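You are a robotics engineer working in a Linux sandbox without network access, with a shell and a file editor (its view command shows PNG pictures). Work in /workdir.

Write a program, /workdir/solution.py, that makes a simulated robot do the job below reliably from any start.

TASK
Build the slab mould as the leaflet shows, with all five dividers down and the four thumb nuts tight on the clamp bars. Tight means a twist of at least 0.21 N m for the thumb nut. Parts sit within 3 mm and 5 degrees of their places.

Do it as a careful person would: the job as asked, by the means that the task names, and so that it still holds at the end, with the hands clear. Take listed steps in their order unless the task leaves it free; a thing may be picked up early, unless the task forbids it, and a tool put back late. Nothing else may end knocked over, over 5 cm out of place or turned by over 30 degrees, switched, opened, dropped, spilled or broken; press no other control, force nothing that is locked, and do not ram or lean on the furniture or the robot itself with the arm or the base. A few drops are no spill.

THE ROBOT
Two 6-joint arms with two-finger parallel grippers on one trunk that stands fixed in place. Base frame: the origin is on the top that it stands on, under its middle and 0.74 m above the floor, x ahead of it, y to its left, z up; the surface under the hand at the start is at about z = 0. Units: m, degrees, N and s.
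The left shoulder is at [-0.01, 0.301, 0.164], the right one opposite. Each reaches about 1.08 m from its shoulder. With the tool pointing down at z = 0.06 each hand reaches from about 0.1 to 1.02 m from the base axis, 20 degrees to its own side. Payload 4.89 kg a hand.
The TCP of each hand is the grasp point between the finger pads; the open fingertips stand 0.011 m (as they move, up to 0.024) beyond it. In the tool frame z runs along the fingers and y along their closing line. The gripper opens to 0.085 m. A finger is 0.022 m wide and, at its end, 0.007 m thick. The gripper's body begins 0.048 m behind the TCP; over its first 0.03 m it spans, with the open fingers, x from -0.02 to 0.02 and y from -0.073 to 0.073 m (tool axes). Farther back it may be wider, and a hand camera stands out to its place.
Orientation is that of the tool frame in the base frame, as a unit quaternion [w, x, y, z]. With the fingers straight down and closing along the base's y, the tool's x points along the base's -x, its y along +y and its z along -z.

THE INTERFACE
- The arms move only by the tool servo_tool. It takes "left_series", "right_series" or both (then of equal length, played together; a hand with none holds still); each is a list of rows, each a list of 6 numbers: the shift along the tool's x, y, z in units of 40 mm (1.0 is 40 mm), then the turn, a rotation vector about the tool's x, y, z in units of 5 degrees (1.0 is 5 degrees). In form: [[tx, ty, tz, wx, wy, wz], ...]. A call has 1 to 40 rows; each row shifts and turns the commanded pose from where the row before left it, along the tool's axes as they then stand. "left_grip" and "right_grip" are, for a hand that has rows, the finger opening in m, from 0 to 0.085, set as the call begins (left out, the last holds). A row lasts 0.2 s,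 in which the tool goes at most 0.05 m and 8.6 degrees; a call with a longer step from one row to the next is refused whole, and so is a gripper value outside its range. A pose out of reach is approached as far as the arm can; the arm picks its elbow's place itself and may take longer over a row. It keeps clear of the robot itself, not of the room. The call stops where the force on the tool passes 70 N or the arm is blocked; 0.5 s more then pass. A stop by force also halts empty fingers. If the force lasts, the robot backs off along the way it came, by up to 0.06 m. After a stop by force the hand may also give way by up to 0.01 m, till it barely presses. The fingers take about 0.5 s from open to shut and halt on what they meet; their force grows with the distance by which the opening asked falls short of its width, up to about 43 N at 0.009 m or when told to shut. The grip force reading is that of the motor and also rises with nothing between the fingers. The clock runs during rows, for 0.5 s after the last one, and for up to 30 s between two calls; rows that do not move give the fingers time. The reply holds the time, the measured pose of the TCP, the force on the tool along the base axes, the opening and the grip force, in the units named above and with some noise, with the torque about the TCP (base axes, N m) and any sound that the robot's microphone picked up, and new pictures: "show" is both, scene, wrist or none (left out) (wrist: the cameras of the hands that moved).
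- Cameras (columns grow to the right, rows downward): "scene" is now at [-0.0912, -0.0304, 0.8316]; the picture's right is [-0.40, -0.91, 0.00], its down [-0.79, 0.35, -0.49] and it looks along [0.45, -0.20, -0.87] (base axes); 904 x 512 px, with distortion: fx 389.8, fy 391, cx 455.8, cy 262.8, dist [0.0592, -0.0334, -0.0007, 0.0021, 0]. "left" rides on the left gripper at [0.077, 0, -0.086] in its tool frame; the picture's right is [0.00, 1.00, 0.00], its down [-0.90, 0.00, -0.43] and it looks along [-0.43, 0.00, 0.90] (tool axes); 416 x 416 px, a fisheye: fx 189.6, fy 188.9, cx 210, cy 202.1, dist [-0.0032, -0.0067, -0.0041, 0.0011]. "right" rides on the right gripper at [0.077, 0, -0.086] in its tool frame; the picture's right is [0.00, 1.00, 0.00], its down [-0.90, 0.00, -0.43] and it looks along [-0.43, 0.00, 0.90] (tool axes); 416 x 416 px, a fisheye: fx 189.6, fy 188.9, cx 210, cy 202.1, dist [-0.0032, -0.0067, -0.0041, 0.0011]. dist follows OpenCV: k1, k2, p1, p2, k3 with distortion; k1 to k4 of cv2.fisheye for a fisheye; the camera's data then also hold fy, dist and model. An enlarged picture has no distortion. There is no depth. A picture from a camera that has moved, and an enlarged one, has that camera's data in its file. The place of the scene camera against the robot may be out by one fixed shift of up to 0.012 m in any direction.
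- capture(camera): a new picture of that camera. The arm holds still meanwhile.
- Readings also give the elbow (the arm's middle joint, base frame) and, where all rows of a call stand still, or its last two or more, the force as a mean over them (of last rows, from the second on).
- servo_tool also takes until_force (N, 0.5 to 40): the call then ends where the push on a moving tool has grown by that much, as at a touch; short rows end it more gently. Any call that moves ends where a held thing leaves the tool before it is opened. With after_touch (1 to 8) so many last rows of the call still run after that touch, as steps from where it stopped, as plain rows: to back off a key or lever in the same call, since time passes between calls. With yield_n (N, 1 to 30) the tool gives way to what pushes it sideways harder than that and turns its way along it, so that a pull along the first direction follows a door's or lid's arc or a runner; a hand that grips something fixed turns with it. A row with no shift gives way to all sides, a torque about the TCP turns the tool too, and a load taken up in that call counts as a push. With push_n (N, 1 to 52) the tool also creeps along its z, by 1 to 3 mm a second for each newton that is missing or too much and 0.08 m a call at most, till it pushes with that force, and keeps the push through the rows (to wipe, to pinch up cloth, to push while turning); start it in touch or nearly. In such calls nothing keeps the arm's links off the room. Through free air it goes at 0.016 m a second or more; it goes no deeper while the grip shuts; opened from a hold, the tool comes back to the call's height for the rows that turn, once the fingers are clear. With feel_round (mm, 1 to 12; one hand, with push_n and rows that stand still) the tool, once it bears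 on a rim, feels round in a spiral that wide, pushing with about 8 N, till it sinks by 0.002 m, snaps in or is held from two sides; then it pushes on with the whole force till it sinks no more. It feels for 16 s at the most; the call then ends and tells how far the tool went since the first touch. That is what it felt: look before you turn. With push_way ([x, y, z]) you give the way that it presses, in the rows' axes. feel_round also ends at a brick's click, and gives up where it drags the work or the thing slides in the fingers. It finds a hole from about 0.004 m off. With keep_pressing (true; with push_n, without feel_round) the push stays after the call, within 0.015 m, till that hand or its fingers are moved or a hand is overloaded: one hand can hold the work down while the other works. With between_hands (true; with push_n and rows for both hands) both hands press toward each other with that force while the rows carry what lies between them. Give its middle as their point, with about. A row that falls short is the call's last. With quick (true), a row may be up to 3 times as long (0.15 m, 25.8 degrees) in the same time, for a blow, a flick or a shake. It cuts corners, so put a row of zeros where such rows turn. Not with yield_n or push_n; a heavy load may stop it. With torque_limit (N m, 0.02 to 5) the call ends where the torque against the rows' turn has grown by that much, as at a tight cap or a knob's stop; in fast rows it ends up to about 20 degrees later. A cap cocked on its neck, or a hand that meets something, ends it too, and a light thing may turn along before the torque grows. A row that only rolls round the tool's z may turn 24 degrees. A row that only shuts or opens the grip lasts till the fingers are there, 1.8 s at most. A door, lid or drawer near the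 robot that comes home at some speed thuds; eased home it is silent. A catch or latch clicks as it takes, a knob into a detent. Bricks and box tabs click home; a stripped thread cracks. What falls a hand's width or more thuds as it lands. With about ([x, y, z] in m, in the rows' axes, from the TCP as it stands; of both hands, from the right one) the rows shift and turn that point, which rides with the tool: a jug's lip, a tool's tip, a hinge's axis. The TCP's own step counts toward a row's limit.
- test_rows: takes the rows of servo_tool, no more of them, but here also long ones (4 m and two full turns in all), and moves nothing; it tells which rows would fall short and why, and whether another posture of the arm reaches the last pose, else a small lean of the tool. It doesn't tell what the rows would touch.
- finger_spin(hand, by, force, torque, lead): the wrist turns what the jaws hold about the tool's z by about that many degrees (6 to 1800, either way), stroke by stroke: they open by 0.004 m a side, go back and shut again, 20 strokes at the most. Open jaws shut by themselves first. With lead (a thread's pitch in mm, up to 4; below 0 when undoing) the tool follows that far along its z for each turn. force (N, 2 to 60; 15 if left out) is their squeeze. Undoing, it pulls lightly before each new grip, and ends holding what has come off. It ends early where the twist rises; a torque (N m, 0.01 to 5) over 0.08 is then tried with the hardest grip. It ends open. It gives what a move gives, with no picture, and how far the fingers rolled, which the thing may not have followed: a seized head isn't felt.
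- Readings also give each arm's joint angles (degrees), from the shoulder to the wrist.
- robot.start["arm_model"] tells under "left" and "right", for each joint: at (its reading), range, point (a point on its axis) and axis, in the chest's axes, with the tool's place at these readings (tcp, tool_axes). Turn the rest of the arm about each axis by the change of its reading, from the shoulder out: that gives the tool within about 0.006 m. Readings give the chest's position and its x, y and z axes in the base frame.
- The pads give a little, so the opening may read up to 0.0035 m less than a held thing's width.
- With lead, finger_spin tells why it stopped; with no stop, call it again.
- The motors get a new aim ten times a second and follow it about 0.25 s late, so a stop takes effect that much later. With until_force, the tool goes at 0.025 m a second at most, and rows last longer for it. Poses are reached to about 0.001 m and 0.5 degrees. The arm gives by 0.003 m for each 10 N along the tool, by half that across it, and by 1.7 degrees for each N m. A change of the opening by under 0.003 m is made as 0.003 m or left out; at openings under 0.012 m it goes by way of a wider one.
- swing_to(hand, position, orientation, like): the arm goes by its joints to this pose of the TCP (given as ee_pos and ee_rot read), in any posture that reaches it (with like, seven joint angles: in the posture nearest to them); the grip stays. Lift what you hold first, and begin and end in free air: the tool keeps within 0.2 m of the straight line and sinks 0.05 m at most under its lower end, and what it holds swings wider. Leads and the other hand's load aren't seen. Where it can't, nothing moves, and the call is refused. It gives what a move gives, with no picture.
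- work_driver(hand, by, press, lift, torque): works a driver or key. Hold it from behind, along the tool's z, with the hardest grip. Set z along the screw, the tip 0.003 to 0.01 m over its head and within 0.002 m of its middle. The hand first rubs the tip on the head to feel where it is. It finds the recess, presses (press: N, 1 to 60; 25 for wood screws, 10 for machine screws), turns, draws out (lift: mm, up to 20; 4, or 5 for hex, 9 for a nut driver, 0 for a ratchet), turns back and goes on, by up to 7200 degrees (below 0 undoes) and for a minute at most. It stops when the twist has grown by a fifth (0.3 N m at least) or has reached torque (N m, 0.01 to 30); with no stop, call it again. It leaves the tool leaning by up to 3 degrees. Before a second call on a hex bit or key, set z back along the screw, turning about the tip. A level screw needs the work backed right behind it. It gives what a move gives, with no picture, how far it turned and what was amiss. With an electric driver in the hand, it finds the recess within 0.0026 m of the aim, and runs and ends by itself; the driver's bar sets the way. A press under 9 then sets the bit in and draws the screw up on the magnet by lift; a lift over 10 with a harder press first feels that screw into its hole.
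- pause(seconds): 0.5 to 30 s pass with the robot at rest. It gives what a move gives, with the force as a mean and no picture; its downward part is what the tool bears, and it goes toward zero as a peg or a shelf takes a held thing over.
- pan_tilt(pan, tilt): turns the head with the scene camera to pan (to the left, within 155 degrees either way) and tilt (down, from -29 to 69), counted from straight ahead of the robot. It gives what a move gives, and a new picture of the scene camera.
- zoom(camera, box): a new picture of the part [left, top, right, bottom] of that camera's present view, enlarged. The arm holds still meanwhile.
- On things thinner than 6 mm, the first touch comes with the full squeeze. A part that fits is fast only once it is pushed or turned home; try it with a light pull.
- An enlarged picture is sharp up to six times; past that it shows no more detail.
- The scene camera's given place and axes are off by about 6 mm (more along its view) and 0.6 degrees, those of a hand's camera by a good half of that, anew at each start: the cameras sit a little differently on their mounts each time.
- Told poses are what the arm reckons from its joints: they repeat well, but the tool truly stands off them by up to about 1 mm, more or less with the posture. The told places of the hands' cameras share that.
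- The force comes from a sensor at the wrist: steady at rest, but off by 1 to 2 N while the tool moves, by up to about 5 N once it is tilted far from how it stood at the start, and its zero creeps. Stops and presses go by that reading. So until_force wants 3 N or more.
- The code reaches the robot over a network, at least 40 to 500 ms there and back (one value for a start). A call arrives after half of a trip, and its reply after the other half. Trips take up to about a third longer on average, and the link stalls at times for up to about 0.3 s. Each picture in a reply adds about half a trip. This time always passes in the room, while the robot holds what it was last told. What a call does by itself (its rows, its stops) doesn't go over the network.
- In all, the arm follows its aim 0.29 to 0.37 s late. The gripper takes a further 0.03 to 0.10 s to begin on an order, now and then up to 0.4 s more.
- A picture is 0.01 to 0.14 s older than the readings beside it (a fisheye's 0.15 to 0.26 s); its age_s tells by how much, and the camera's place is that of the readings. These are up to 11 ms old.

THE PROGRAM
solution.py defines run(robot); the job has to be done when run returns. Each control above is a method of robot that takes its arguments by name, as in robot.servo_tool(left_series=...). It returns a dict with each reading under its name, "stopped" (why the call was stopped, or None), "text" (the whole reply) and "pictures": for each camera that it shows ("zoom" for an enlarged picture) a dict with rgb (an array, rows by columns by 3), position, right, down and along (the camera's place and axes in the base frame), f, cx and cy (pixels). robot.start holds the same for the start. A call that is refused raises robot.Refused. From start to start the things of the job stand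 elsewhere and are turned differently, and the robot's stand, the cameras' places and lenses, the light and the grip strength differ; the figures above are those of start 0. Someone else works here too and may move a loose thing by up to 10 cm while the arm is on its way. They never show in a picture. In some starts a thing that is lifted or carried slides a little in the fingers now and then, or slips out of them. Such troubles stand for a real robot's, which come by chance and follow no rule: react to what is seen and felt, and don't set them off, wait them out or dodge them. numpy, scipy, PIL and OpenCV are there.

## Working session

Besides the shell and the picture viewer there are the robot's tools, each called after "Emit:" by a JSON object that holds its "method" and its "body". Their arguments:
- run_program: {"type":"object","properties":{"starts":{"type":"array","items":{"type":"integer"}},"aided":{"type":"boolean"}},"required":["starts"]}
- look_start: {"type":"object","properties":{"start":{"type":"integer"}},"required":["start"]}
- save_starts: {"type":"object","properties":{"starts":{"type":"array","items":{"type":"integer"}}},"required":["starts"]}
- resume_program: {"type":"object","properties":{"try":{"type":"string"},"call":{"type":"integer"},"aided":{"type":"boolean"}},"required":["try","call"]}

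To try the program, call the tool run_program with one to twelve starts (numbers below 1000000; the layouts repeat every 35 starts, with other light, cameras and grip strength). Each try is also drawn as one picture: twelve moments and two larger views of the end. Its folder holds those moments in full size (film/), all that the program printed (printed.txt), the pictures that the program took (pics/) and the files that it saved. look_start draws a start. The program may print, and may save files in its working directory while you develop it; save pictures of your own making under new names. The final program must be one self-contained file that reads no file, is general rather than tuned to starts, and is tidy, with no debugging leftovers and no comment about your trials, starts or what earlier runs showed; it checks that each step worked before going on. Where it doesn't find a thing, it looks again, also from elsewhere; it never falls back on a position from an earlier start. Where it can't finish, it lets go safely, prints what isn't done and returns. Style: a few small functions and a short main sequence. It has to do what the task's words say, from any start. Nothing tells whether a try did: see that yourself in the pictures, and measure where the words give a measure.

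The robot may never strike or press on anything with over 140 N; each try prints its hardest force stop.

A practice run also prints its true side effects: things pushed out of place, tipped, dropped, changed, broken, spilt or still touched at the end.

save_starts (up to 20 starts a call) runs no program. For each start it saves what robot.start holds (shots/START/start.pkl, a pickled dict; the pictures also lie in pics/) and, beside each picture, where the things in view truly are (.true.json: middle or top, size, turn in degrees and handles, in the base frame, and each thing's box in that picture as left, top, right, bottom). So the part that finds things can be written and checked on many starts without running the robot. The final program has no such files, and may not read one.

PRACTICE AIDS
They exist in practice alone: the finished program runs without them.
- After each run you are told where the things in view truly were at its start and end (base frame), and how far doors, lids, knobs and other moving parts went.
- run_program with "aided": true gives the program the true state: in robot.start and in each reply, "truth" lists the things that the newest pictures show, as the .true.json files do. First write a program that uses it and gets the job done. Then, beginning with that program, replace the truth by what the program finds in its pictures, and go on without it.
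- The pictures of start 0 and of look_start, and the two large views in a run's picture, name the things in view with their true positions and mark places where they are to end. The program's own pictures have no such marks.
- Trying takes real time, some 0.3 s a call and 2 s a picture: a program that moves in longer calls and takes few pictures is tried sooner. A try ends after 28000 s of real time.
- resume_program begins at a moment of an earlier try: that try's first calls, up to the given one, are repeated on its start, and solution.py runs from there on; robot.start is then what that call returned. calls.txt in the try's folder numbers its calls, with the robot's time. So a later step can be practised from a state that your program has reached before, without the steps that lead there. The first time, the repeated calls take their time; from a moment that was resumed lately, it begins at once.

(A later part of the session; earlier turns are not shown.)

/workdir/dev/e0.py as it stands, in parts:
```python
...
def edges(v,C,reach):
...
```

View /workdir/dev/m.jpg

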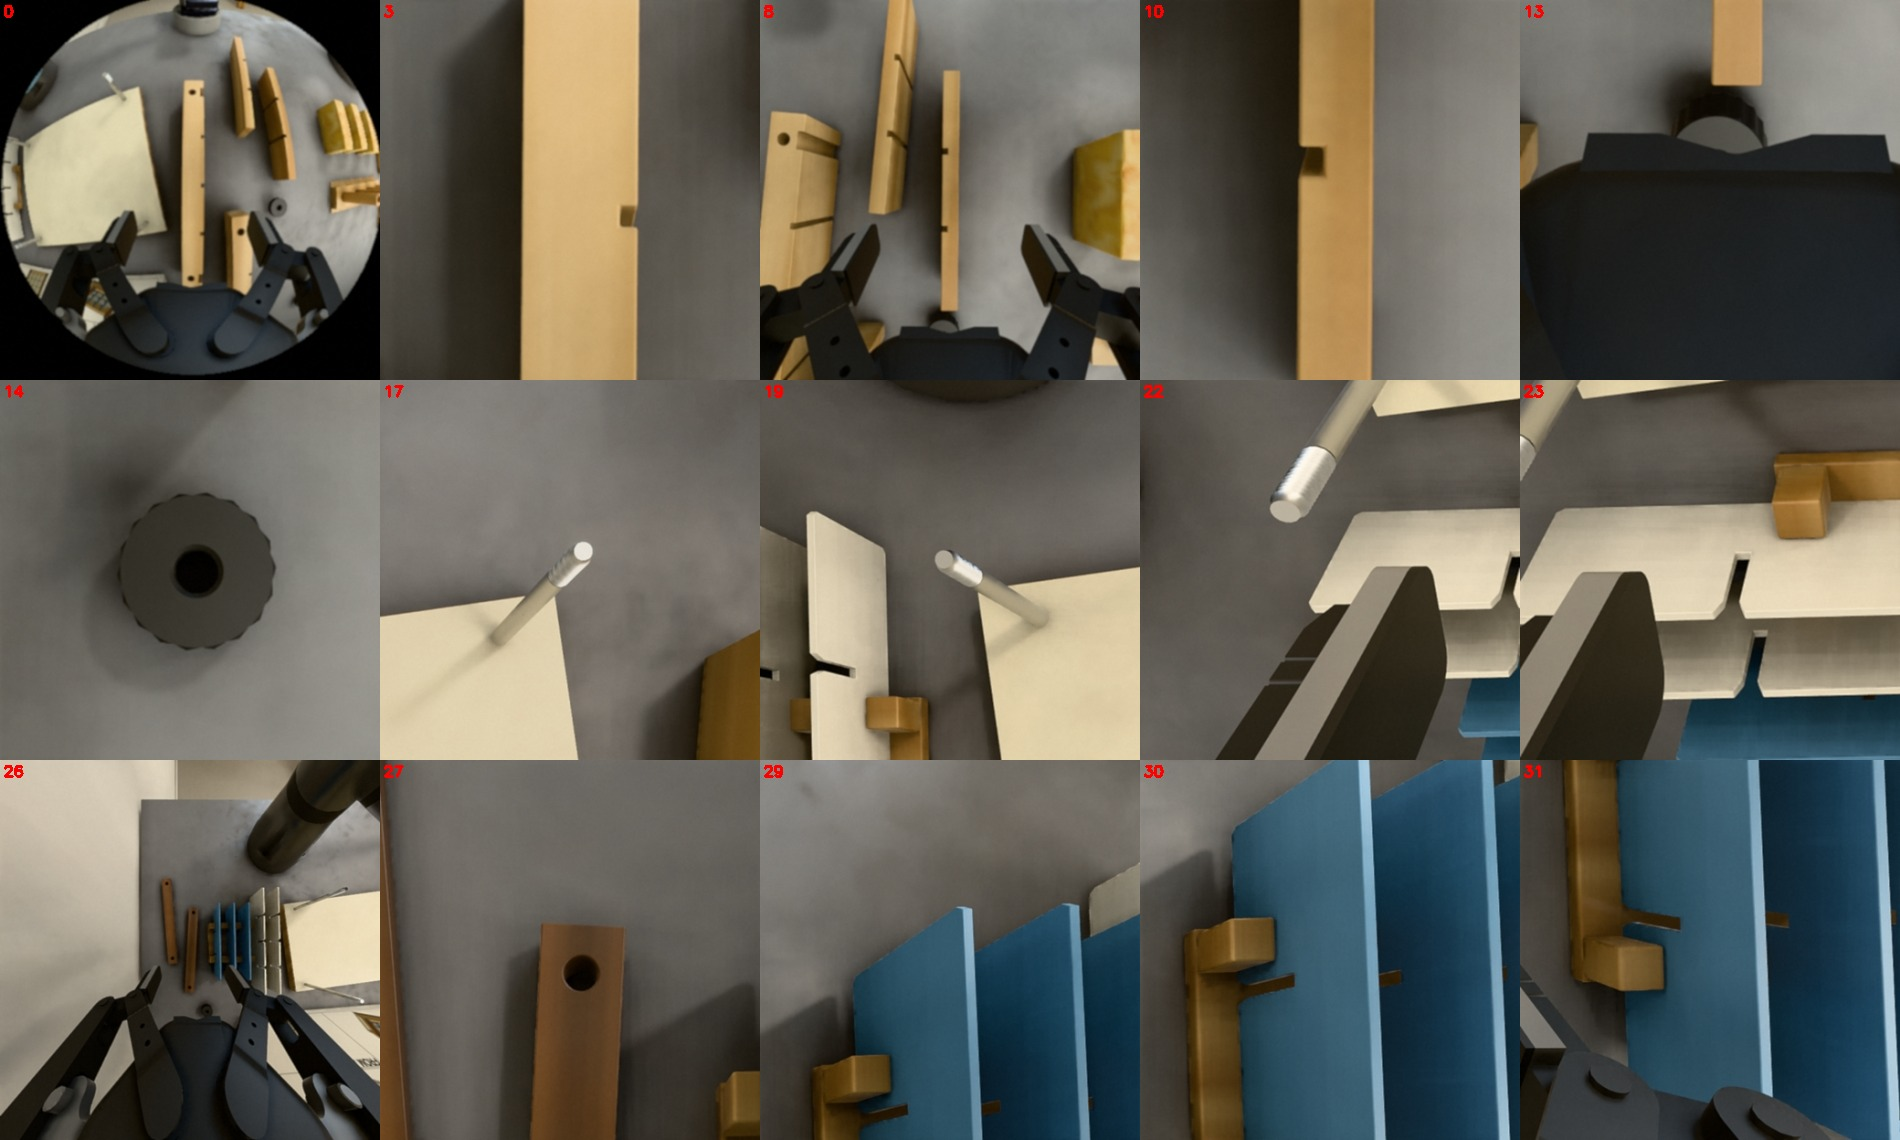

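```bash
cd /workdir; cat > src/10_parts.py <<'E'
"""Build the slab mould: side boards, end boards, dividers, clamp bars, thumb nuts.

Lengths are in metres and angles in degrees. A pose is a 4 x 4 matrix in the robot's base frame. A part's own
frame lies in the middle of its underside, x along it and z up. A hand's frame is its tool frame turned so that
z points up when the fingers point down; its camera then sits on the -x side.
"""
import itertools

import cv2
import numpy as np
from numpy.linalg import inv, norm
from scipy.spatial.transform import Rotation

MM = 1e-3


# ---------------------------------------------------------------- poses

def pose(x=0., y=0., z=0., yaw=0., pitch=0., roll=0.):
    (ca, cb, cc), (sa, sb, sc) = np.cos(np.radians([yaw, pitch, roll])), np.sin(np.radians([yaw, pitch, roll]))
    return np.array([[ca * cb, ca * sb * sc - sa * cc, ca * sb * cc + sa * sc, x],
                     [sa * cb, sa * sb * sc + ca * cc, sa * sb * cc - ca * sc, y],
                     [-sb, cb * sc, cb * cc, z],
                     [0., 0., 0., 1.]])


def frame(axes, origin):
    T = np.eye(4)
    T[:3, :3], T[:3, 3] = axes, origin
    return T


def apply(T, points):
    return np.asarray(points) @ T[:3, :3].T + T[:3, 3]


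def raised(T, dz):
    return pose(z=dz) @ T


def yaw_of(T):
    return np.degrees(np.arctan2(T[1, 0], T[0, 0]))


def tilt_of(T):
    return np.degrees(np.arccos(np.clip(T[2, 2], -1, 1)))


def wrap(angle, period=360):
    return (angle + period / 2) % period - period / 2


def gap(A, B):
    """Distance and angle between two poses."""
    return norm(A[:3, 3] - B[:3, 3]), np.degrees(Rotation.from_matrix(A[:3, :3].T @ B[:3, :3]).magnitude())


# ---------------------------------------------------------------- the parts

def strokes(corners, step=7, closed=True):
    """A polygon (mm) cut into short strokes of five points each (m)."""
    corners, out = np.array(corners, float), []
    for a, b in zip(corners, np.roll(corners, -1, 0) if closed else corners[1:]):
        n = max(1, round(norm(b - a) / step))
        out += [a + (b - a) * ((i + np.linspace(.2, .8, 5)) / n)[:, None] for i in range(n)]
    return np.array(out) * MM


def ring(x, y, z, radius, count=12):
    turn = (np.arange(count)[:, None] + np.linspace(.2, .8, 5)) * 2 * np.pi / count
    return np.stack([x + radius * np.cos(turn), y + radius * np.sin(turn), z + 0 * turn], -1) * MM


def top_face(length, width, z, grooves=()):
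    """Outline of a top face with grooves (x, width, depth) in its +y side."""
    x, y = length / 2, width / 2
    corners = [(x, -y, z), (-x, -y, z), (-x, 0, z), (-x, y, z)]
    for at, wide, deep in grooves:
        a, b = at - wide / 2, at + wide / 2
        corners += [(a, y, z), (a, y - deep, z), (b, y - deep, z), (b, y, z)]
    return strokes(corners + [(x, y, z), (x, 0, z)])


class Kind:
    """A kind of part: its size and the edges by which it is known in a picture."""

    def __init__(self, name, size, *edges):
        self.name, self.size, self.edges = name, np.array(size) * MM, np.concatenate(edges)
        self.length, self.width, self.height = self.size

    def box(self, T):
        return T @ pose(z=self.height / 2), self.size / 2


PLATE = 15
STUDS = [(x, y) for x in (-123, 123) for y in (-99, 99)]
STUD_TOP = 92 * MM
BASE = Kind("base", (300, 232, PLATE), top_face(300, 232, PLATE))
SIDE = Kind("side board", (286, 26, 50), ring(-123, -2, 50, 4.8), ring(123, -2, 50, 4.8), top_face(
    286, 26, 50, [(-123, 13.6, 4.8), (-58.5, 4.6, 3.8), (0, 4.6, 3.8), (58.5, 4.6, 3.8), (123, 13.6, 4.8)]))
END = Kind("end board", (176, 12, 50), top_face(176, 12, 50, [(-28, 4.6, 3.8), (28, 4.6, 3.8)]))
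LONG = Kind("long divider", (240, 3, 44), *[
    top_face(b - a, 3, 44) + [(a + b) / 2 * MM, 0, 0]
    for a, b in ((-120, -60.8), (-56.2, -2.3), (2.3, 56.2), (60.8, 120))])
CROSS = Kind("cross divider", (174, 3, 44), top_face(174, 3, 44))
BAR = Kind("clamp bar", (226, 24, 12), top_face(226, 24, 12), ring(-99, 0, 12, 4.8), ring(99, 0, 12, 4.8))
NUT = Kind("thumb nut", (30, 30, 17), ring(0, 0, 17, 14.6, 24), ring(0, 0, 17, 4.6, 16))


class Part:
    def __init__(self, kind, T):
        self.kind, self.pose = kind, T
        self.seat = None    # its pose on the base once it is built in


E
cat > src/20_fit.py <<'E'
# ---------------------------------------------------------------- fitting edges in a picture

def hidden(eye, points, boxes):
    """Which points lie behind one of the boxes (pose, half size), seen from the eye."""
    out = np.zeros(len(points), bool)
    for T, half in boxes:
        start, half = apply(inv(T), eye), half - .4 * MM
        way = apply(inv(T), points) - start + 1e-12
        a, b = (-half - start) / way, (half - start) / way
        enter, leave = np.minimum(a, b).max(1), np.maximum(a, b).min(1)
        out |= (enter < leave) & (enter < 1) & (leave > 0)
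    return out


class View:
    """A picture of a hand camera, with the hand's pose and the boxes of the gripper that block it."""

    def __init__(self, picture, arm):
        self.lens, self.arm, self.rgb = picture, arm, picture["rgb"]
        axes = np.array([picture["right"], picture["down"], picture["along"]]).T
        self.told = frame(Rotation.from_matrix(axes).as_matrix(), picture["position"])
        self.hand, self.blinds = arm.pose, [(arm.pose @ T, half) for T, half in gripper_boxes(arm.opening)]
        self.image = cv2.GaussianBlur(255 * (self.rgb.astype(np.float32) / 255 + .02) ** .8, (0, 0), .6)

    @property
    def camera(self):
        return self.told @ self.arm.mount

    def pixels(self, points):
        """Pixels of points in the camera's frame."""
        lens, (x, y, z) = self.lens, np.moveaxis(points, -1, 0)
        if lens.get("model") == "fisheye":
            r = np.hypot(x, y) + 1e-12
            t = np.arctan2(r, z)
            scale = np.where(t < 1.04, t * np.polyval([*lens["dist"][::-1], 1], t * t), 9) / r
        else:
            scale = 1 / np.maximum(z, 1e-3)
        return np.stack([lens["f"] * x * scale + lens["cx"], lens.get("fy", lens["f"]) * y * scale + lens["cy"]], -1)

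    def project(self, points):
        return self.pixels(apply(inv(self.camera), points))

    def sees(self, points, boxes=()):
        uv = self.project(points)
        inside = ((uv > 3) & (uv < np.array(self.rgb.shape[1::-1]) - 4)).all(-1)
        return inside & ~hidden(self.camera[:3, 3], points, [*boxes, *self.blinds])

    def contrast(self, uv, reach):
        """Normals of strokes (pixels), steps across them and the colour change at each step."""
        along = uv[:, -1] - uv[:, 0]
        normal = along[:, ::-1] * [1, -1] / (norm(along, axis=1)[:, None] + 1e-9)
        steps = np.arange(-np.ceil(reach) - 1, np.ceil(reach) + 1.1, .5)
        grid = (uv[:, :, None] + normal[:, None, None] * steps[:, None]).astype(np.float32)
        colour = cv2.remap(self.image, grid.reshape(-1, len(steps), 2), None, cv2.INTER_CUBIC,
                           borderMode=cv2.BORDER_REPLICATE).reshape(len(uv), 5, len(steps), 3).mean(1)
        return normal, steps[1:-1], norm(colour[:, 2:] - colour[:, :-2], axis=2)

    def nearest_edges(self, uv, reach):
        """For strokes (pixels): the edge point that lies across each, its normal, and whether there is one."""
        normal, steps, change = self.contrast(uv, reach)
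        a, b, c = change[:, :-2], change[:, 1:-1], change[:, 2:]
        worth = (b >= a) * (b > c) * (b > 4) * np.sqrt(b) * np.exp(-1.5 * (steps[1:-1] / reach) ** 2)
        best = np.arange(len(uv)), worth.argmax(1)
        a, b, c = a[best], b[best], c[best]
        shift = steps[1:-1][best[1]] + .25 * np.clip((a - c) / (a - 2 * b + c - 1e-6), -2, 2)
        return uv[:, 2] + normal * shift[:, None], normal, worth[best] > 0


def refine(looks, spread, reaches, start=None):
    """Robust least squares on edges. A look is a view with a function from the unknowns to strokes in its camera's
    frame. Returns the unknowns and, for each stroke, whether it ends up on an edge."""
    spread = np.array(spread, float)
    x = np.zeros(len(spread)) if start is None else start / spread
    for reach in reaches:
        found = [view.nearest_edges(view.pixels(model(x * spread)), reach) for view, model in looks]
        there = np.concatenate([f[2] for f in found])

        def misses(at):
            return np.concatenate([((view.pixels(model(at * spread)[:, 2]) - point) * normal).sum(1)
                                   for (view, model), (point, normal, _) in zip(looks, found)])
        miss = misses(x)
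        slope = np.array([(misses(x + e * 1e-3) - miss) * 1e3 for e in np.eye(len(x))]).T
        there &= abs(slope).max(1) < 1e3
        step, scale = np.zeros(len(x)), max(.5, reach / 3)
        for _ in range(6):
            weight = there / (1 + ((miss + slope @ step) / scale) ** 2) / scale ** 2
            step = -np.linalg.solve(slope.T @ (slope * weight[:, None]) + np.eye(len(x)), slope.T @ (weight * miss) + x)
        x = x + step
    return x * spread, there & (abs(miss + slope @ step) < 1.2)


def sweep(view, model, spans):
    """Try a grid of the unknowns within their spans and return the point with the most edge under the strokes."""
    uv = view.pixels(model(np.zeros(len(spans))))
    flow = np.array([(view.pixels(model(e * 1e-3)[:, 2]) - uv[:, 2]) * 1e3 for e in np.diag(spans)])
    keep = abs(flow).max((0, 2)) < 1e3
    uv, flow = uv[keep], flow[:, keep]
    normal, steps, change = view.contrast(uv, min(70, norm(flow, axis=2).sum(0).max()))
    flow = (flow * normal).sum(2)
    counts = np.clip(np.ceil(np.percentile(abs(flow), 98, axis=1) / 1.2), 0, 18).astype(int)
    grid = np.array(list(itertools.product(*[np.arange(-n, n + 1) / max(n, 1) for n in counts])), np.float32)
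    worth = cv2.blur(change / (change + 25), (3, 1))
    index = np.clip((grid @ flow.astype(np.float32) - np.float32(steps[0])) * 2 + .5, 0, len(steps) - 1).astype(int)
    score = worth[np.arange(len(uv)), index].sum(1) - .3 * (grid ** 2).sum(1)
    return grid[score.argmax()] * spans


def fit(views, edges, T, spread, boxes=(), search=None):
    """Pose near T that lays the edges on the pictures, and the share of them that is borne out. spread says how far
    each of x, y, z, yaw, pitch and roll may be out; search gives spans to be tried through first."""
    names, looks = list(spread), []
    for view in views:
        shown = edges[view.sees(apply(T, edges[:, 2]), boxes)]
        if len(shown) >= 6:
            looks.append((view, lambda x, shown=shown, start=inv(view.camera) @ T:
                          apply(start @ pose(**dict(zip(names, x))), shown)))
    if not looks:
        return T, 0.
    start = sweep(*looks[0], np.array([search.get(name, 0.) for name in names])) if search else None
    x, good = refine(looks, list(spread.values()), (3, 2, 2) if search else (6, 4, 2, 2), start)
    return T @ pose(**dict(zip(names, x))), good.mean()


E
cat > src/30_arm.py <<'E'
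# ---------------------------------------------------------------- the arms

TOOL = np.diag([-1., 1., -1., 1.])
TIP = 24 * MM    # how far nearly shut fingers reach below the hand's origin


def gripper_boxes(opening):
    """Boxes (pose, half size) round fingers, knuckles and palm, in the hand's frame."""
    w, tip = opening / 2, TIP - 13 * MM * (opening / .085) ** 2.5
    boxes = [(pose(z=.095), np.array([.03, .045, .04]))]
    for s in (-1, 1):
        boxes += [(pose(0, s * (w + .007), .02 - tip), np.array([.013, .0085, .022])),
                  (pose(0, s * (w + .02), .06 - tip), np.array([.021, .022, .022]))]
    return boxes


def between(A, B, step=.048, turn=8.3):
    """Poses along the straight way from A to B, B included."""
    spin = Rotation.from_matrix(A[:3, :3].T @ B[:3, :3]).as_rotvec()
    count = int(max(1, np.ceil(gap(A, B)[0] / step), np.ceil(np.degrees(norm(spin)) / turn)))
    return [frame(A[:3, :3] @ Rotation.from_rotvec(spin * s).as_matrix(), A[:3, 3] + (B - A)[:3, 3] * s)
            for s in np.arange(1, count + 1) / count]


class Arm:
    """One arm with its gripper and camera. aim is the commanded pose of the hand, pose the measured one."""

    def __init__(self, robot, side, readings):
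        self.robot, self.side, self.readings = robot, side, readings
        self.aim, self.mount = self.pose, np.eye(4)

    def reading(self, name):
        return np.array(self.readings[f"{self.side}_{name}"], float)

    @property
    def pose(self):
        w, x, y, z = self.reading("ee_rot")
        return frame(Rotation.from_quat([x, y, z, w]).as_matrix(), self.reading("ee_pos")) @ TOOL

    @property
    def opening(self):
        return float(self.reading("gripper_width"))

    def rows(self, poses):
        steps = [TOOL @ inv(A) @ B @ TOOL for A, B in zip([self.aim, *poses], poses)]
        return [[*map(float, S[:3, 3] / .04), *map(float, Rotation.from_matrix(S[:3, :3]).as_rotvec(degrees=True) / 5)]
                for S in steps]

    def follow(self, poses, grip=None, **options):
        """Send the hand through the poses. Returns why it stopped early, or None."""
        if grip is not None:
            options[f"{self.side}_grip"] = float(grip)
        for i in range(0, len(poses), 40):
            reply = self.robot.servo_tool(**{f"{self.side}_series": self.rows(poses[i:i + 40])}, **options)
            self.readings.update(reply)
            self.aim = self.pose if reply["stopped"] or "push_n" in options else poses[i:i + 40][-1]
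            if reply["stopped"]:
                return reply["stopped"]
        return None

    def move(self, *goals, rest=0, **options):
        poses = [T for A, B in zip([self.aim, *goals], goals) for T in between(A, B)]
        return self.follow(poses + poses[-1:] * rest, **options)

    def grip(self, opening):
        self.follow([self.aim], grip=opening)

    def look(self):
        return View(self.robot.capture(camera=self.side)["pictures"][self.side], self)

    def zoom(self, box):
        return View(self.robot.zoom(camera=self.side, box=[int(b) for b in box])["pictures"]["zoom"], self)


E
cat > dev/hook.py <<'E'

# ======== dev wrapper
import sys as _sys, pickle as _pk, time as _time, traceback as _tb, os as _os
class _Rec:
    def __init__(s,robot):
        s._r=robot; s.start=robot.start; s.Refused=robot.Refused; s.n=0
        s._f=open('rec.pkl','wb'); s._dump(('start',{},robot.start))
    def _dump(s,e):
        r=e[2]
        if isinstance(r,dict) and r.get('pictures'):
            r=dict(r); r['pictures']={k:dict(p,rgb=cv2.imencode('.png',p['rgb'],[cv2.IMWRITE_PNG_COMPRESSION,1])[1]) for k,p in r['pictures'].items()}
        _pk.dump((e[0],e[1],r),s._f); s._f.flush()
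    def __getattr__(s,name):
        def call(**k):
            s.n+=1
            try: r=getattr(s._r,name)(**k)
            except s._r.Refused as e:
                s._dump((name,k,str(e))); print('   #',s.n,name,'REFUSED',e); raise
            s._dump((name,k,r)); _show(s.n,name,k,r); s.last=r
            return r
        return call
def _show(n,name,k,r):
    if name in('capture','zoom'): return
    if name=='test_rows': print('   #',n,name,r['text'][:150].replace('\n',' '));return
    for side in ('left','right'):
        if side+'_series' in k or k.get('hand')==side:
            o={a:(round(b,4) if isinstance(b,float) else b) for a,b in k.items() if 'series' not in a and a not in('hand','show')}
            w,x,y,z=r[side+'_ee_rot'];e=Rotation.from_matrix(Rotation.from_quat([x,y,z,w]).as_matrix()@TOOL[:3,:3]).as_euler('ZYX',degrees=True)
            print('   #',n,'t%.0f'%r['time_s'],side[0].upper(),len(k.get(side+'_series',[])),o or '','%.1f %.1f %.1f'%tuple(np.array(r[side+'_ee_pos'])*1e3),'(%.1f %.1f %.1f)'%tuple(e),'F',r[side+'_wrist_force'],'M',r[side+'_moment'],'w%.1f'%(r[side+'_gripper_width']*1e3),r['stopped'] or '',
              {a:b for a,b in r.items() if not a.startswith(('left_','right_','left joints','right joints','chest','head')) and a not in('text','stopped','time_s','truth','pictures')} or '')
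_run=run
def run(robot):
    out=_sys.stdout; _sys.stdout=open('o.txt','w',buffering=1)
    np.set_printoptions(precision=2,suppress=True,linewidth=200)
    R=_Rec(robot)
    try: _run(R)
    except Exception: print(_tb.format_exc()); print(_tb.format_exc()[-600:],file=out)
    print('cpu',_time.process_time())
    _sys.stdout=out
E
cat > dev/p1.py <<'E'
def e6(T): 
    return np.r_[T[:3,3]*1e3,Rotation.from_matrix(T[:3,:3]).as_euler('ZYX',degrees=True)].round(2)
FLAT=dict(x=.01,y=.01,yaw=3)
def upright(T): return pose(*T[:3,3],yaw_of(T))
def travel(a,G,z=.21,**k):
    A=a.aim; y0,y1=yaw_of(A),yaw_of(G)
    P=[pose(*A[:2,3],max(z,A[2,3]),y0),pose(*(A[:2,3]+G[:2,3])/2,max(z,G[2,3]),(y0+y1)/2),pose(*G[:2,3],max(z,G[2,3]),y1),G]
    return a.move(*P,rest=2,**k)
def run(robot):
    rd=dict(robot.start); L,R=Arm(robot,'left',rd),Arm(robot,'right',rd)
    K={'slab mould base':BASE,'side board':SIDE,'end board':END,'long divider':LONG,'cross divider':CROSS,'clamp bar':BAR,'thumb nut':NUT}
    parts=[Part(K[t['name']],pose(*t['centre'][:2],.006 if 'divider' in t['name'] else 0,t['yaw'])) for t in robot.start['truth'] if t['name'] in K]
    base=[p for p in parts if p.kind is BASE][0]
    park={L:pose(.33,.45,.3),R:pose(.36,-.43,.3)}
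    seen={}
    travel(L,park[L])
    for a in (R,L):
        V=[]
        for yaw,z,d in((-90,.2,(.05,.05)),(0,.15,(0,-.04)),(90,.22,(.08,.03))):
            travel(a,pose(*base.pose[:2,3],z,yaw)@pose(*d),z=.15);V.append(a.look())
        for it in range(2):
            looks=[(v,lambda x,v=v,E=BASE.edges[v.sees(apply(base.pose,BASE.edges[:,2]),[p.kind.box(p.pose) for p in parts])]:apply(inv(v.camera@pose(*x[:6]))@base.pose@pose(x[6],x[7],0,x[8]),E)) for v in V]
            x,g=refine(looks,[.004]*3+[.4]*3+[.005,.005,2],(8,5,3,2) if it==0 else (2,2))
            a.mount=a.mount@pose(*x[:6]);base.pose=base.pose@pose(x[6],x[7],0,x[8])
        print('mount',a.side,e6(a.mount),e6(base.pose),g.mean())
        if a is R: travel(a,park[a])
    P=PLATE*MM
    jobs=[(L,SIDE,pose(0,-.097,P),STUD_TOP),(L,SIDE,pose(0,.097,P,180),STUD_TOP),(L,END,pose(-.123,0,P,-90),P+.05),(L,END,pose(.123,0,P,90),P+.05)]
    jobs+=[(R,LONG,pose(0,y,P),P+.05) for y in(-.028,.028)]+[(R,CROSS,pose(x,0,P,90),P+.05) for x in(0,-.0585,.0585)]+[(R,BAR,pose(x,0,P+.05,90),STUD_TOP) for x in(-.123,.123)]
    st=sorted(STUDS,key=lambda s:apply(base.pose,[s[0]*MM,s[1]*MM,0])[1])
    jobs+=[(a,NUT,pose(s[0]*MM,s[1]*MM,P+.062),STUD_TOP) for a,s in zip((R,R),st)]
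    last=L
    for a,kind,seat,entry in jobs:
        if a is not last: travel(last,park[last]);last=a
        p=min([p for p in parts if p.kind is kind and p.seat is None and (kind is not NUT or p.pose[1,3]<base.pose[1,3])],key=lambda p:abs(p.pose[1,3]-base.pose[1,3]))
        print('=====',kind.name,e6(p.pose))
        others=lambda:[q.kind.box(q.pose) for q in parts if q is not p]
        gz=max(kind.height,TIP+.003)
        if kind is NUT: p.pose=pose(*p.pose[:3,3])
        G=pose(0,0,gz,0 if abs(yaw_of(p.pose))<90 else 180)
        if kind is LONG: G=G@pose(.02)
        travel(a,raised(p.pose@G,.085),grip=kind.width+.03)
        v=a.look()
        F=[fit([v],kind.edges,p.pose@pose(yaw=f),FLAT,others(),dict(x=.008,y=.008,yaw=0 if kind is NUT else 3)) for f in (0,180)]
        print('seen',e6(inv(p.pose)@F[0][0]),F[0][1],F[1][1]); p.pose=F[0][0]
        a.move(raised(p.pose@G,.03),grip=kind.width+.014)
        a.move(p.pose@G,until_force=6); a.look()
        a.grip(0); v=a.look()
        def inhand(v,H):
            T,s=fit([v],kind.edges,v.hand@H,dict(x=.003,y=.001,z=.003,yaw=.01 if kind is NUT else .5,pitch=2),[],dict(x=.004,y=.001))
            print('inhand',e6(inv(v.hand)@T),round(s,2)); return inv(v.hand)@T
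        H=inv(v.hand)@p.pose; print('expect',e6(H)); H0=H.copy();H=pose(H[0,3],0,H[2,3],-yaw_of(G)); inhand(v,H)
        if kind is NUT: seat=seat@pose(yaw=-yaw_of(base.pose))
        elif kind not in(SIDE,END) and abs(yaw_of(base.pose@seat@G))>90: seat=seat@pose(yaw=180)
        hov=entry+.006-seat[2,3]
        travel(a,raised(base.pose@seat@inv(H),hov))
        for it in range(2):
            v=a.look(); inhand(v,H)
            T,s=fit([v],kind.edges,v.hand@H,dict(x=.003,y=.001,yaw=.01 if kind is NUT else .5),[],dict(x=.004,y=.001));H=inv(v.hand)@T;print('  flat',e6(H),round(s,2))
            bx=others()+[kind.box(T)]
            B,s=fit([v],BASE.edges,base.pose,FLAT,bx);print('base',e6(inv(base.pose)@B),round(s,2));base.pose=B
            for q in parts:
                if q.seat is not None:
                    Q,s=fit([v],q.kind.edges,B@q.seat,dict(x=.001,y=.001,yaw=.5,z=.002),bx);q.pose=B@q.seat
                    if it: print('    ',q.kind.name,e6(inv(B@q.seat)@Q),round(s,2))
            err=inv(raised(B@seat,hov))@T;print('err',e6(err))
            if it==0: a.move(raised(B@seat,hov)@inv(T)@a.aim,rest=1)
        top=a.aim
        if kind is NUT:
            a.move(raised(top,-.012),until_force=4);a.look()
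            a.follow([a.aim]*3,push_n=8,feel_round=3);a.look()
            for i in range(3):
                r=robot.finger_spin(hand=a.side,by=1800,lead=1.25,torque=.26);rd.update(r);a.aim=a.pose;print(r['text'][:500]);a.look()
                if r['stopped']:break
        else:
            for d in [(0,0,0),(0,1,0),(0,-1,0),(1,0,0),(-1,0,0),(0,0,.5),(0,0,-.5)]:
                S=top@pose(d[0]*MM,d[1]*MM,0,d[2])
                if any(d):a.move(S,rest=1)
                a.move(raised(S,-hov-.003),until_force=8)
                left=(a.pose@H)[2,3]-seat[2,3];print('left',d,round(left*1e3,1))
                a.look()
                if left<.003:break
            a.move(raised(a.aim,.0005))
        a.grip(kind.width+.012);p.seat=seat;p.pose=base.pose@seat
        a.move(raised(a.aim,.09),rest=1);a.look()
    travel(a,park[a])
E
cat src/10* src/20* src/30* dev/p1.py dev/hook.py > solution.py; python3 -c "import solution"
```

```text
(no output)
```

Emit:
{"method": "run_program", "body": {"starts": [7], "aided": true}}

```text
start 7: the program ran to its end; ended at 903 s after 395 calls; force stops 2, the hardest at 70 N; side effects: none; picture: runs/015_start7/film.png
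truly, at the start (base frame, m): slab mould base middle [0.315, -0.152, 0.046], turned -93.0 degrees; side board middle [0.355, 0.05, 0.025], turned 0.0 degrees; end board middle [0.364, 0.189, 0.025], turned -2.0 degrees; clamp bar middle [0.33, -0.544, 0.006], turned -5.0 degrees; side board middle [0.304, 0.131, 0.025], turned -179.0 degrees; end board middle [0.269, 0.257, 0.025], turned -178.0 degrees; clamp bar middle [0.3, -0.648, 0.006], turned -1.0 degrees; long divider middle [0.368, -0.352, 0.028], turned -2.0 degrees; long divider middle [0.367, -0.384, 0.028], turned -2.0 degrees; cross divider middle [0.366, -0.417, 0.028], turned -2.0 degrees; cross divider middle [0.365, -0.45, 0.028], turned -2.0 degrees; cross divider middle [0.364, -0.483, 0.028], turned -2.0 degrees; thumb nut middle [0.552, 0.245, 0.009], turned 135.0 degrees; thumb nut middle [0.543, 0.183, 0.009], turned -65.0 degrees; thumb nut middle [0.535, -0.387, 0.009], turned 80.0 degrees; thumb nut middle [0.493, -0.47, 0.009], turned -22.0 degrees
truly, at the end (base frame, m): slab mould base middle [0.313, -0.153, 0.046], turned -94.0 degrees; side board middle [0.258, -0.143, 0.029], turned -95.0 degrees; end board middle [0.357, 0.054, 0.014], turned 148.0 degrees; clamp bar middle [0.327, -0.032, 0.098], turned -4.0 degrees; side board middle [0.462, -0.145, 0.013], turned 89.0 degrees; end board middle [0.269, 0.257, 0.025], turned -178.0 degrees; clamp bar middle [0.3, -0.648, 0.006], turned -1.0 degrees; long divider middle [0.315, -0.154, 0.018], turned 87.0 degrees; long divider middle [0.33, -0.154, 0.021], turned 87.0 degrees; cross divider middle [0.323, -0.155, 0.056], turned -3.0 degrees; cross divider middle [0.328, -0.097, 0.056], turned -2.0 degrees; cross divider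 middle [0.322, -0.213, 0.055], turned -2.0 degrees; thumb nut middle [0.552, 0.245, 0.009], turned 135.0 degrees; thumb nut middle [0.543, 0.183, 0.009], turned -65.0 degrees; thumb nut middle [0.402, -0.283, 0.086], turned 79.0 degrees; thumb nut middle [0.205, -0.269, 0.09], turned 152.0 degrees
```

```bash
cd /workdir; head -90 runs/015*/o.txt | cut -c1-210
```

```text
   # 1 t4 L 16  329.8 449.9 299.4 (0.0 -0.1 0.0) F [0.3, -0.3, -0.5] M [0.05, 0.04, -0.01] w85.2  
   # 2 t8 R 16  364.4 -201.4 200.3 (-89.9 -0.1 -0.1) F [0.0, -0.3, -0.5] M [0.04, 0.01, 0.0] w85.2  
   # 4 t13 R 16  314.9 -192.3 149.9 (-0.2 -0.0 -0.1) F [0.6, 0.1, 0.1] M [0.02, 0.09, -0.02] w85.2  
   # 6 t17 R 16  284.5 -72.5 220.4 (89.8 -0.2 -0.2) F [-0.1, 0.5, 0.4] M [-0.07, -0.01, 0.0] w85.2  
mount right [ 4.95 -0.39 -0.86 -0.25 -0.26 -0.09] [ 315.28 -152.34    0.    -92.91    0.      0.  ] 0.9773755656108597
   # 8 t22 R 16  359.8 -430.2 299.8 (0.1 0.0 0.0) F [-0.3, 0.8, 0.5] M [-0.11, -0.02, -0.02] w85.2  
   # 9 t26 L 19  365.2 -202.1 199.6 (-89.7 0.1 0.1) F [-0.4, 0.0, -0.1] M [0.0, -0.03, 0.02] w85.2  
   # 11 t31 L 16  315.8 -192.4 150.1 (0.0 0.0 0.0) F [0.0, -0.3, -0.1] M [0.05, 0.0, 0.02] w85.2  
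   # 13 t35 L 16  285.6 -72.3 220.2 (89.8 0.1 -0.2) F [0.0, -0.3, -0.3] M [0.04, 0.0, 0.01] w85.2  
mount left [ 3.52  2.21 -4.16 -0.02 -0.22 -0.27] [ 316.55 -153.42    0.    -92.81    0.      0.  ] 0.9907192575406032
===== side board [355.  50.   0.   0.   0.   0.]
   # 15 t40 L 17 {'left_grip': 0.056} 355.2 49.9 134.7 (0.0 0.0 -0.1) F [0.1, 0.0, 0.1] M [0.01, 0.04, 0.0] w56.4  
seen [ 1.12 -0.67  0.   -0.12  0.    0.  ] 1.0 0.7936507936507936
   # 17 t42 L 2 {'left_grip': 0.04} 356.7 49.4 79.7 (-0.0 0.1 -0.1) F [-0.3, 0.0, 0.5] M [0.01, -0.03, 0.01] w40.4  
   # 18 t44 L 1 {'until_force': 6} 357.0 49.0 50.0 (-0.0 0.1 -0.1) F [-0.1, -0.2, 0.1] M [0.02, 0.02, 0.02] w40.4  
   # 20 t46 L 1 {'left_grip': 0.0} 357.1 49.1 50.1 (0.0 0.0 -0.1) F [-0.3, -0.2, 0.2] M [0.03, -0.05, 0.03] w26.0  
expect [ -0.98   0.33 -50.1   -0.12   0.     0.11]
inhand [ -0.7    0.51 -49.18  -0.12  -0.46   0.  ] 0.98
   # 22 t51 L 20  221.6 -150.9 151.2 (-91.9 0.5 0.3) F [3.9, -0.1, 6.3] M [0.3, 0.07, 0.56] w26.4  {'the right upper arm leant on something, up to 6 N': ''}
inhand [  1.91   2.5  -49.72   1.08  -4.11   0.  ] 0.97
  flat [  2.63   2.4  -50.1    0.35   0.    -0.  ] 0.57
base [0.47 0.33 0.   0.07 0.   0.  ] 0.99
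err [3.7  4.4  3.09 1.14 0.49 0.32]
   # 24 t53 L 2  219.3 -146.8 149.0 (-92.6 -0.3 -0.2) F [8.1, -2.8, 6.1] M [0.24, 0.04, 0.85] w26.8  {'the right upper arm leant on something, up to 7 N': ''}
inhand [  1.08   2.43 -51.03   1.68  -0.22   0.  ] 0.83
  flat [  1.6    2.57 -50.1    1.66   0.     0.  ] 0.75
base [-0.41  0.    0.   -0.03  0.    0.  ] 0.99
err [-0.1   1.65  0.9   1.84 -0.32 -0.16]
   # 26 t55 L 2 {'until_force': 8} 218.9 -146.8 140.3 (-92.6 -0.3 0.2) F [3.4, -0.1, -2.2] M [0.07, 0.02, 0.5] w26.8 stopped in row 1 (left hand): the force on the tool changed by as much as was asked; the comm
left (0, 0, 0) 75.2
   # 28 t56 L 2  216.3 -144.7 143.9 (-93.4 -0.3 -0.4) F [7.5, -1.1, -4.0] M [0.31, 0.01, 1.05] w27.1  {'the right upper arm leant on something, up to 7 N': ''}
   # 29 t58 L 2 {'until_force': 8} 217.0 -145.1 140.0 (-93.1 -0.9 -0.4) F [2.2, -0.1, -2.2] M [0.05, 0.06, 0.33] w27.1 stopped in row 1 (left hand): the force on the tool changed by as much as was asked; the co
left (0, 1, 0) 74.9
   # 31 t59 L 2  215.9 -144.4 144.5 (-92.8 -0.0 -0.2) F [6.8, 1.5, -4.4] M [0.28, 0.02, 0.89] w27.1  {'the right upper arm leant on something, up to 7 N': ''}
   # 32 t61 L 2 {'until_force': 8} 216.1 -144.9 140.2 (-92.8 -0.9 -0.2) F [4.0, -1.0, -2.1] M [0.08, 0.0, 0.6] w27.1 stopped in row 1 (left hand): the force on the tool changed by as much as was asked; the comm
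left (0, -1, 0) 75.1
   # 34 t63 L 2  216.3 -145.0 144.1 (-93.7 0.1 -0.5) F [8.2, 3.8, -3.3] M [0.22, -0.02, 1.14] w27.6  {'the right upper arm leant on something, up to 9 N': ''}
   # 35 t64 L 2 {'until_force': 8} 216.8 -145.6 140.2 (-93.3 -0.5 -0.5) F [2.7, 0.1, -2.3] M [0.1, 0.06, 0.39] w27.1 stopped in row 1 (left hand): the force on the tool changed by as much as was asked; the comm
left (1, 0, 0) 75.1
   # 37 t66 L 2  216.4 -144.7 144.2 (-93.2 -0.0 -0.3) F [5.2, -1.6, -4.1] M [0.33, -0.01, 0.77] w27.1  {'the right upper arm leant on something, up to 5 N': ''}
   # 38 t67 L 2 {'until_force': 8} 216.7 -144.5 140.3 (-93.0 -0.9 -0.2) F [3.1, -1.3, -2.0] M [0.09, -0.02, 0.5] w27.1 stopped in row 1 (left hand): the force on the tool changed by as much as was asked; the co
left (-1, 0, 0) 75.2
   # 40 t69 L 2  216.4 -144.5 143.5 (-93.3 0.2 -0.0) F [6.7, 1.2, -3.6] M [0.36, -0.06, 0.96] w27.1  {'the right upper arm leant on something, up to 7 N': ''}
   # 41 t70 L 2 {'until_force': 8} 216.3 -144.5 140.0 (-92.7 -0.7 -0.2) F [2.3, -0.6, -2.1] M [0.11, 0.06, 0.36] w27.1 stopped in row 1 (left hand): the force on the tool changed by as much as was asked; the co
left (0, 0, 0.5) 74.9
   # 43 t72 L 2  217.5 -144.6 143.7 (-93.4 0.0 0.2) F [6.9, 2.1, -4.4] M [0.36, -0.05, 0.96] w27.1  {'the right upper arm leant on something, up to 8 N': ''}
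   # 44 t73 L 2 {'until_force': 8} 217.7 -144.9 140.3 (-93.3 -0.8 0.0) F [4.2, -0.5, -2.2] M [0.06, 0.0, 0.64] w27.1 stopped in row 1 (left hand): the force on the tool changed by as much as was asked; the comm
left (0, 0, -0.5) 75.2
   # 46 t75 L 1  217.2 -145.0 140.5 (-93.2 -0.8 0.2) F [5.8, 2.2, -2.0] M [-0.03, 0.02, 0.83] w27.1  {'the right upper arm leant on something, up to 6 N': ''}
   # 47 t77 L 1 {'left_grip': 0.038} 217.7 -144.9 140.8 (-92.8 -0.7 0.1) F [-0.3, -0.4, -0.1] M [0.06, -0.03, 0.02] w37.9  {'the right upper arm leant on something, up to 6 N': ''}
   # 48 t78 L 3  215.5 -145.3 230.9 (-94.9 -0.6 0.1) F [0.1, -0.2, 0.3] M [0.05, 0.04, -0.01] w37.9  
===== side board [ 304.  131.    0. -179.    0.    0.]
   # 50 t83 L 17 {'left_grip': 0.056} 309.8 128.6 135.9 (-0.8 0.2 0.6) F [-0.5, -0.7, 0.3] M [0.1, -0.06, 0.02] w55.9  
seen [-1.95  0.5   0.   -0.35  0.    0.  ] 1.0 0.7698412698412699
   # 52 t85 L 2 {'left_grip': 0.04} 311.5 128.0 80.2 (-0.8 0.2 0.6) F [0.0, 0.1, 0.3] M [0.0, 0.01, 0.02] w40.0  
   # 53 t87 L 1 {'until_force': 6} 311.4 127.9 50.8 (-0.8 0.2 0.6) F [0.0, 0.0, 0.7] M [-0.01, 0.01, 0.02] w40.0  
   # 55 t88 L 1 {'left_grip': 0.0} 311.5 127.8 51.0 (-1.1 0.2 0.5) F [0.5, -0.5, 0.9] M [0.03, 0.08, 0.08] w26.4  
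expect [  -5.39    2.22  -51.04 -178.21    0.22    0.46]
inhand [  -5.45    0.51  -49.97 -179.31    0.81    0.  ] 1.0
   # 57 t94 L 20  410.8 -169.7 148.0 (-94.5 0.2 -0.0) F [0.0, -0.3, -1.7] M [0.02, 0.02, 0.02] w26.0  
inhand [  -5.64    2.99  -49.87 -179.72    0.89    0.  ] 0.84
  flat [ -6.03   1.62 -51.04 179.57   0.     0.  ] 0.69
base [-0.2   0.    0.   -0.04  0.    0.  ] 1.0
err [-5.64  0.61 -1.02 -2.08 -0.16  0.01]
   # 59 t95 L 2  412.3 -163.6 149.1 (-92.3 0.2 -0.0) F [0.3, -0.6, -2.2] M [0.06, 0.04, 0.0] w26.0  
inhand [  -5.31    2.65  -50.49 -179.6     0.65    0.  ] 1.0
  flat [  -5.45    2.61  -51.04 -179.63    0.      0.  ] 0.98
base [ 0.28 -0.    0.   -0.04  0.    0.  ] 1.0
     side board [-0.63 -0.72  5.97  0.68  0.    0.  ] 0.34
err [ 0.37 -1.34  0.07  0.96 -0.16  0.  ]
   # 61 t98 L 2 {'until_force': 8} 412.1 -162.7 138.0 (-92.4 -0.2 0.1) F [0.8, 2.3, -3.5] M [0.06, -0.01, -0.06] w26.0 stopped in row 1 (left hand): the force on the tool changed by as much as was asked; the co
left (0, 0, 0) 71.9
   # 63 t99 L 2  415.1 -159.1 151.2 (-90.9 0.3 -0.3) F [0.2, -0.6, -2.2] M [0.06, 0.06, 0.0] w26.0  
   # 64 t101 L 2 {'until_force': 8} 415.2 -159.0 142.9 (-91.0 0.7 -0.2) F [-0.4, 0.0, 0.6] M [0.24, -0.09, 0.09] w26.0 stopped in row 1 (left hand): the force on the tool changed by as much as was asked; the co
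left (0, 1, 0) 76.9
   # 66 t102 L 2  413.1 -157.6 149.7 (-90.4 -0.4 0.1) F [0.1, -0.4, -2.0] M [0.05, 0.02, 0.01] w26.0  
   # 67 t104 L 2 {'until_force': 8} 413.3 -157.8 143.0 (-90.4 -0.1 0.1) F [0.1, 0.0, -1.4] M [-0.01, 0.03, 0.01] w26.0 stopped in row 1 (left hand): the force on the tool changed by as much as was asked; the co
left (0, -1, 0) 77.0
   # 69 t106 L 2  414.0 -159.0 150.2 (-90.3 -0.6 0.0) F [0.0, -0.1, -2.3] M [-0.01, 0.01, -0.01] w26.0  
   # 70 t107 L 2 {'until_force': 8} 414.2 -158.9 142.7 (-90.3 -0.6 0.0) F [-0.2, -0.5, -1.3] M [0.1, -0.01, -0.01] w26.0 stopped in row 1 (left hand): the force on the tool changed by as much as was asked; the 
left (1, 0, 0) 76.6
   # 72 t109 L 2  414.6 -156.9 149.9 (-91.0 -0.2 0.1) F [0.2, -0.5, -2.0] M [0.05, 0.04, -0.01] w26.0  
   # 73 t110 L 2 {'until_force': 8} 414.6 -157.0 142.8 (-91.0 -0.2 0.1) F [-0.2, -0.1, -1.7] M [-0.05, -0.02, 0.02] w26.0 stopped in row 1 (left hand): the force on the tool changed by as much as was asked; the
left (-1, 0, 0) 76.7
   # 75 t112 L 2  414.6 -157.1 150.0 (-90.4 -0.2 0.1) F [0.6, -0.3, -2.5] M [0.01, 0.08, 0.0] w26.0  
   # 76 t114 L 2 {'until_force': 8} 414.7 -157.4 142.7 (-90.4 -0.2 0.0) F [-0.4, 0.0, -1.9] M [-0.01, -0.06, 0.02] w26.0 stopped in row 1 (left hand): the force on the tool changed by as much as was asked; the 
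left (0, 0, 0.5) 76.6
   # 78 t115 L 2  414.4 -157.9 150.0 (-90.9 -0.2 0.1) F [-0.1, -0.1, -2.3] M [-0.01, 0.01, 0.01] w26.0  
   # 79 t117 L 2 {'until_force': 8} 414.4 -158.1 142.7 (-90.9 -0.2 0.0) F [0.0, 0.0, -1.7] M [-0.02, 0.01, 0.02] w26.0 stopped in row 1 (left hand): the force on the tool changed by as much as was asked; the co
left (0, 0, -0.5) 76.6
```

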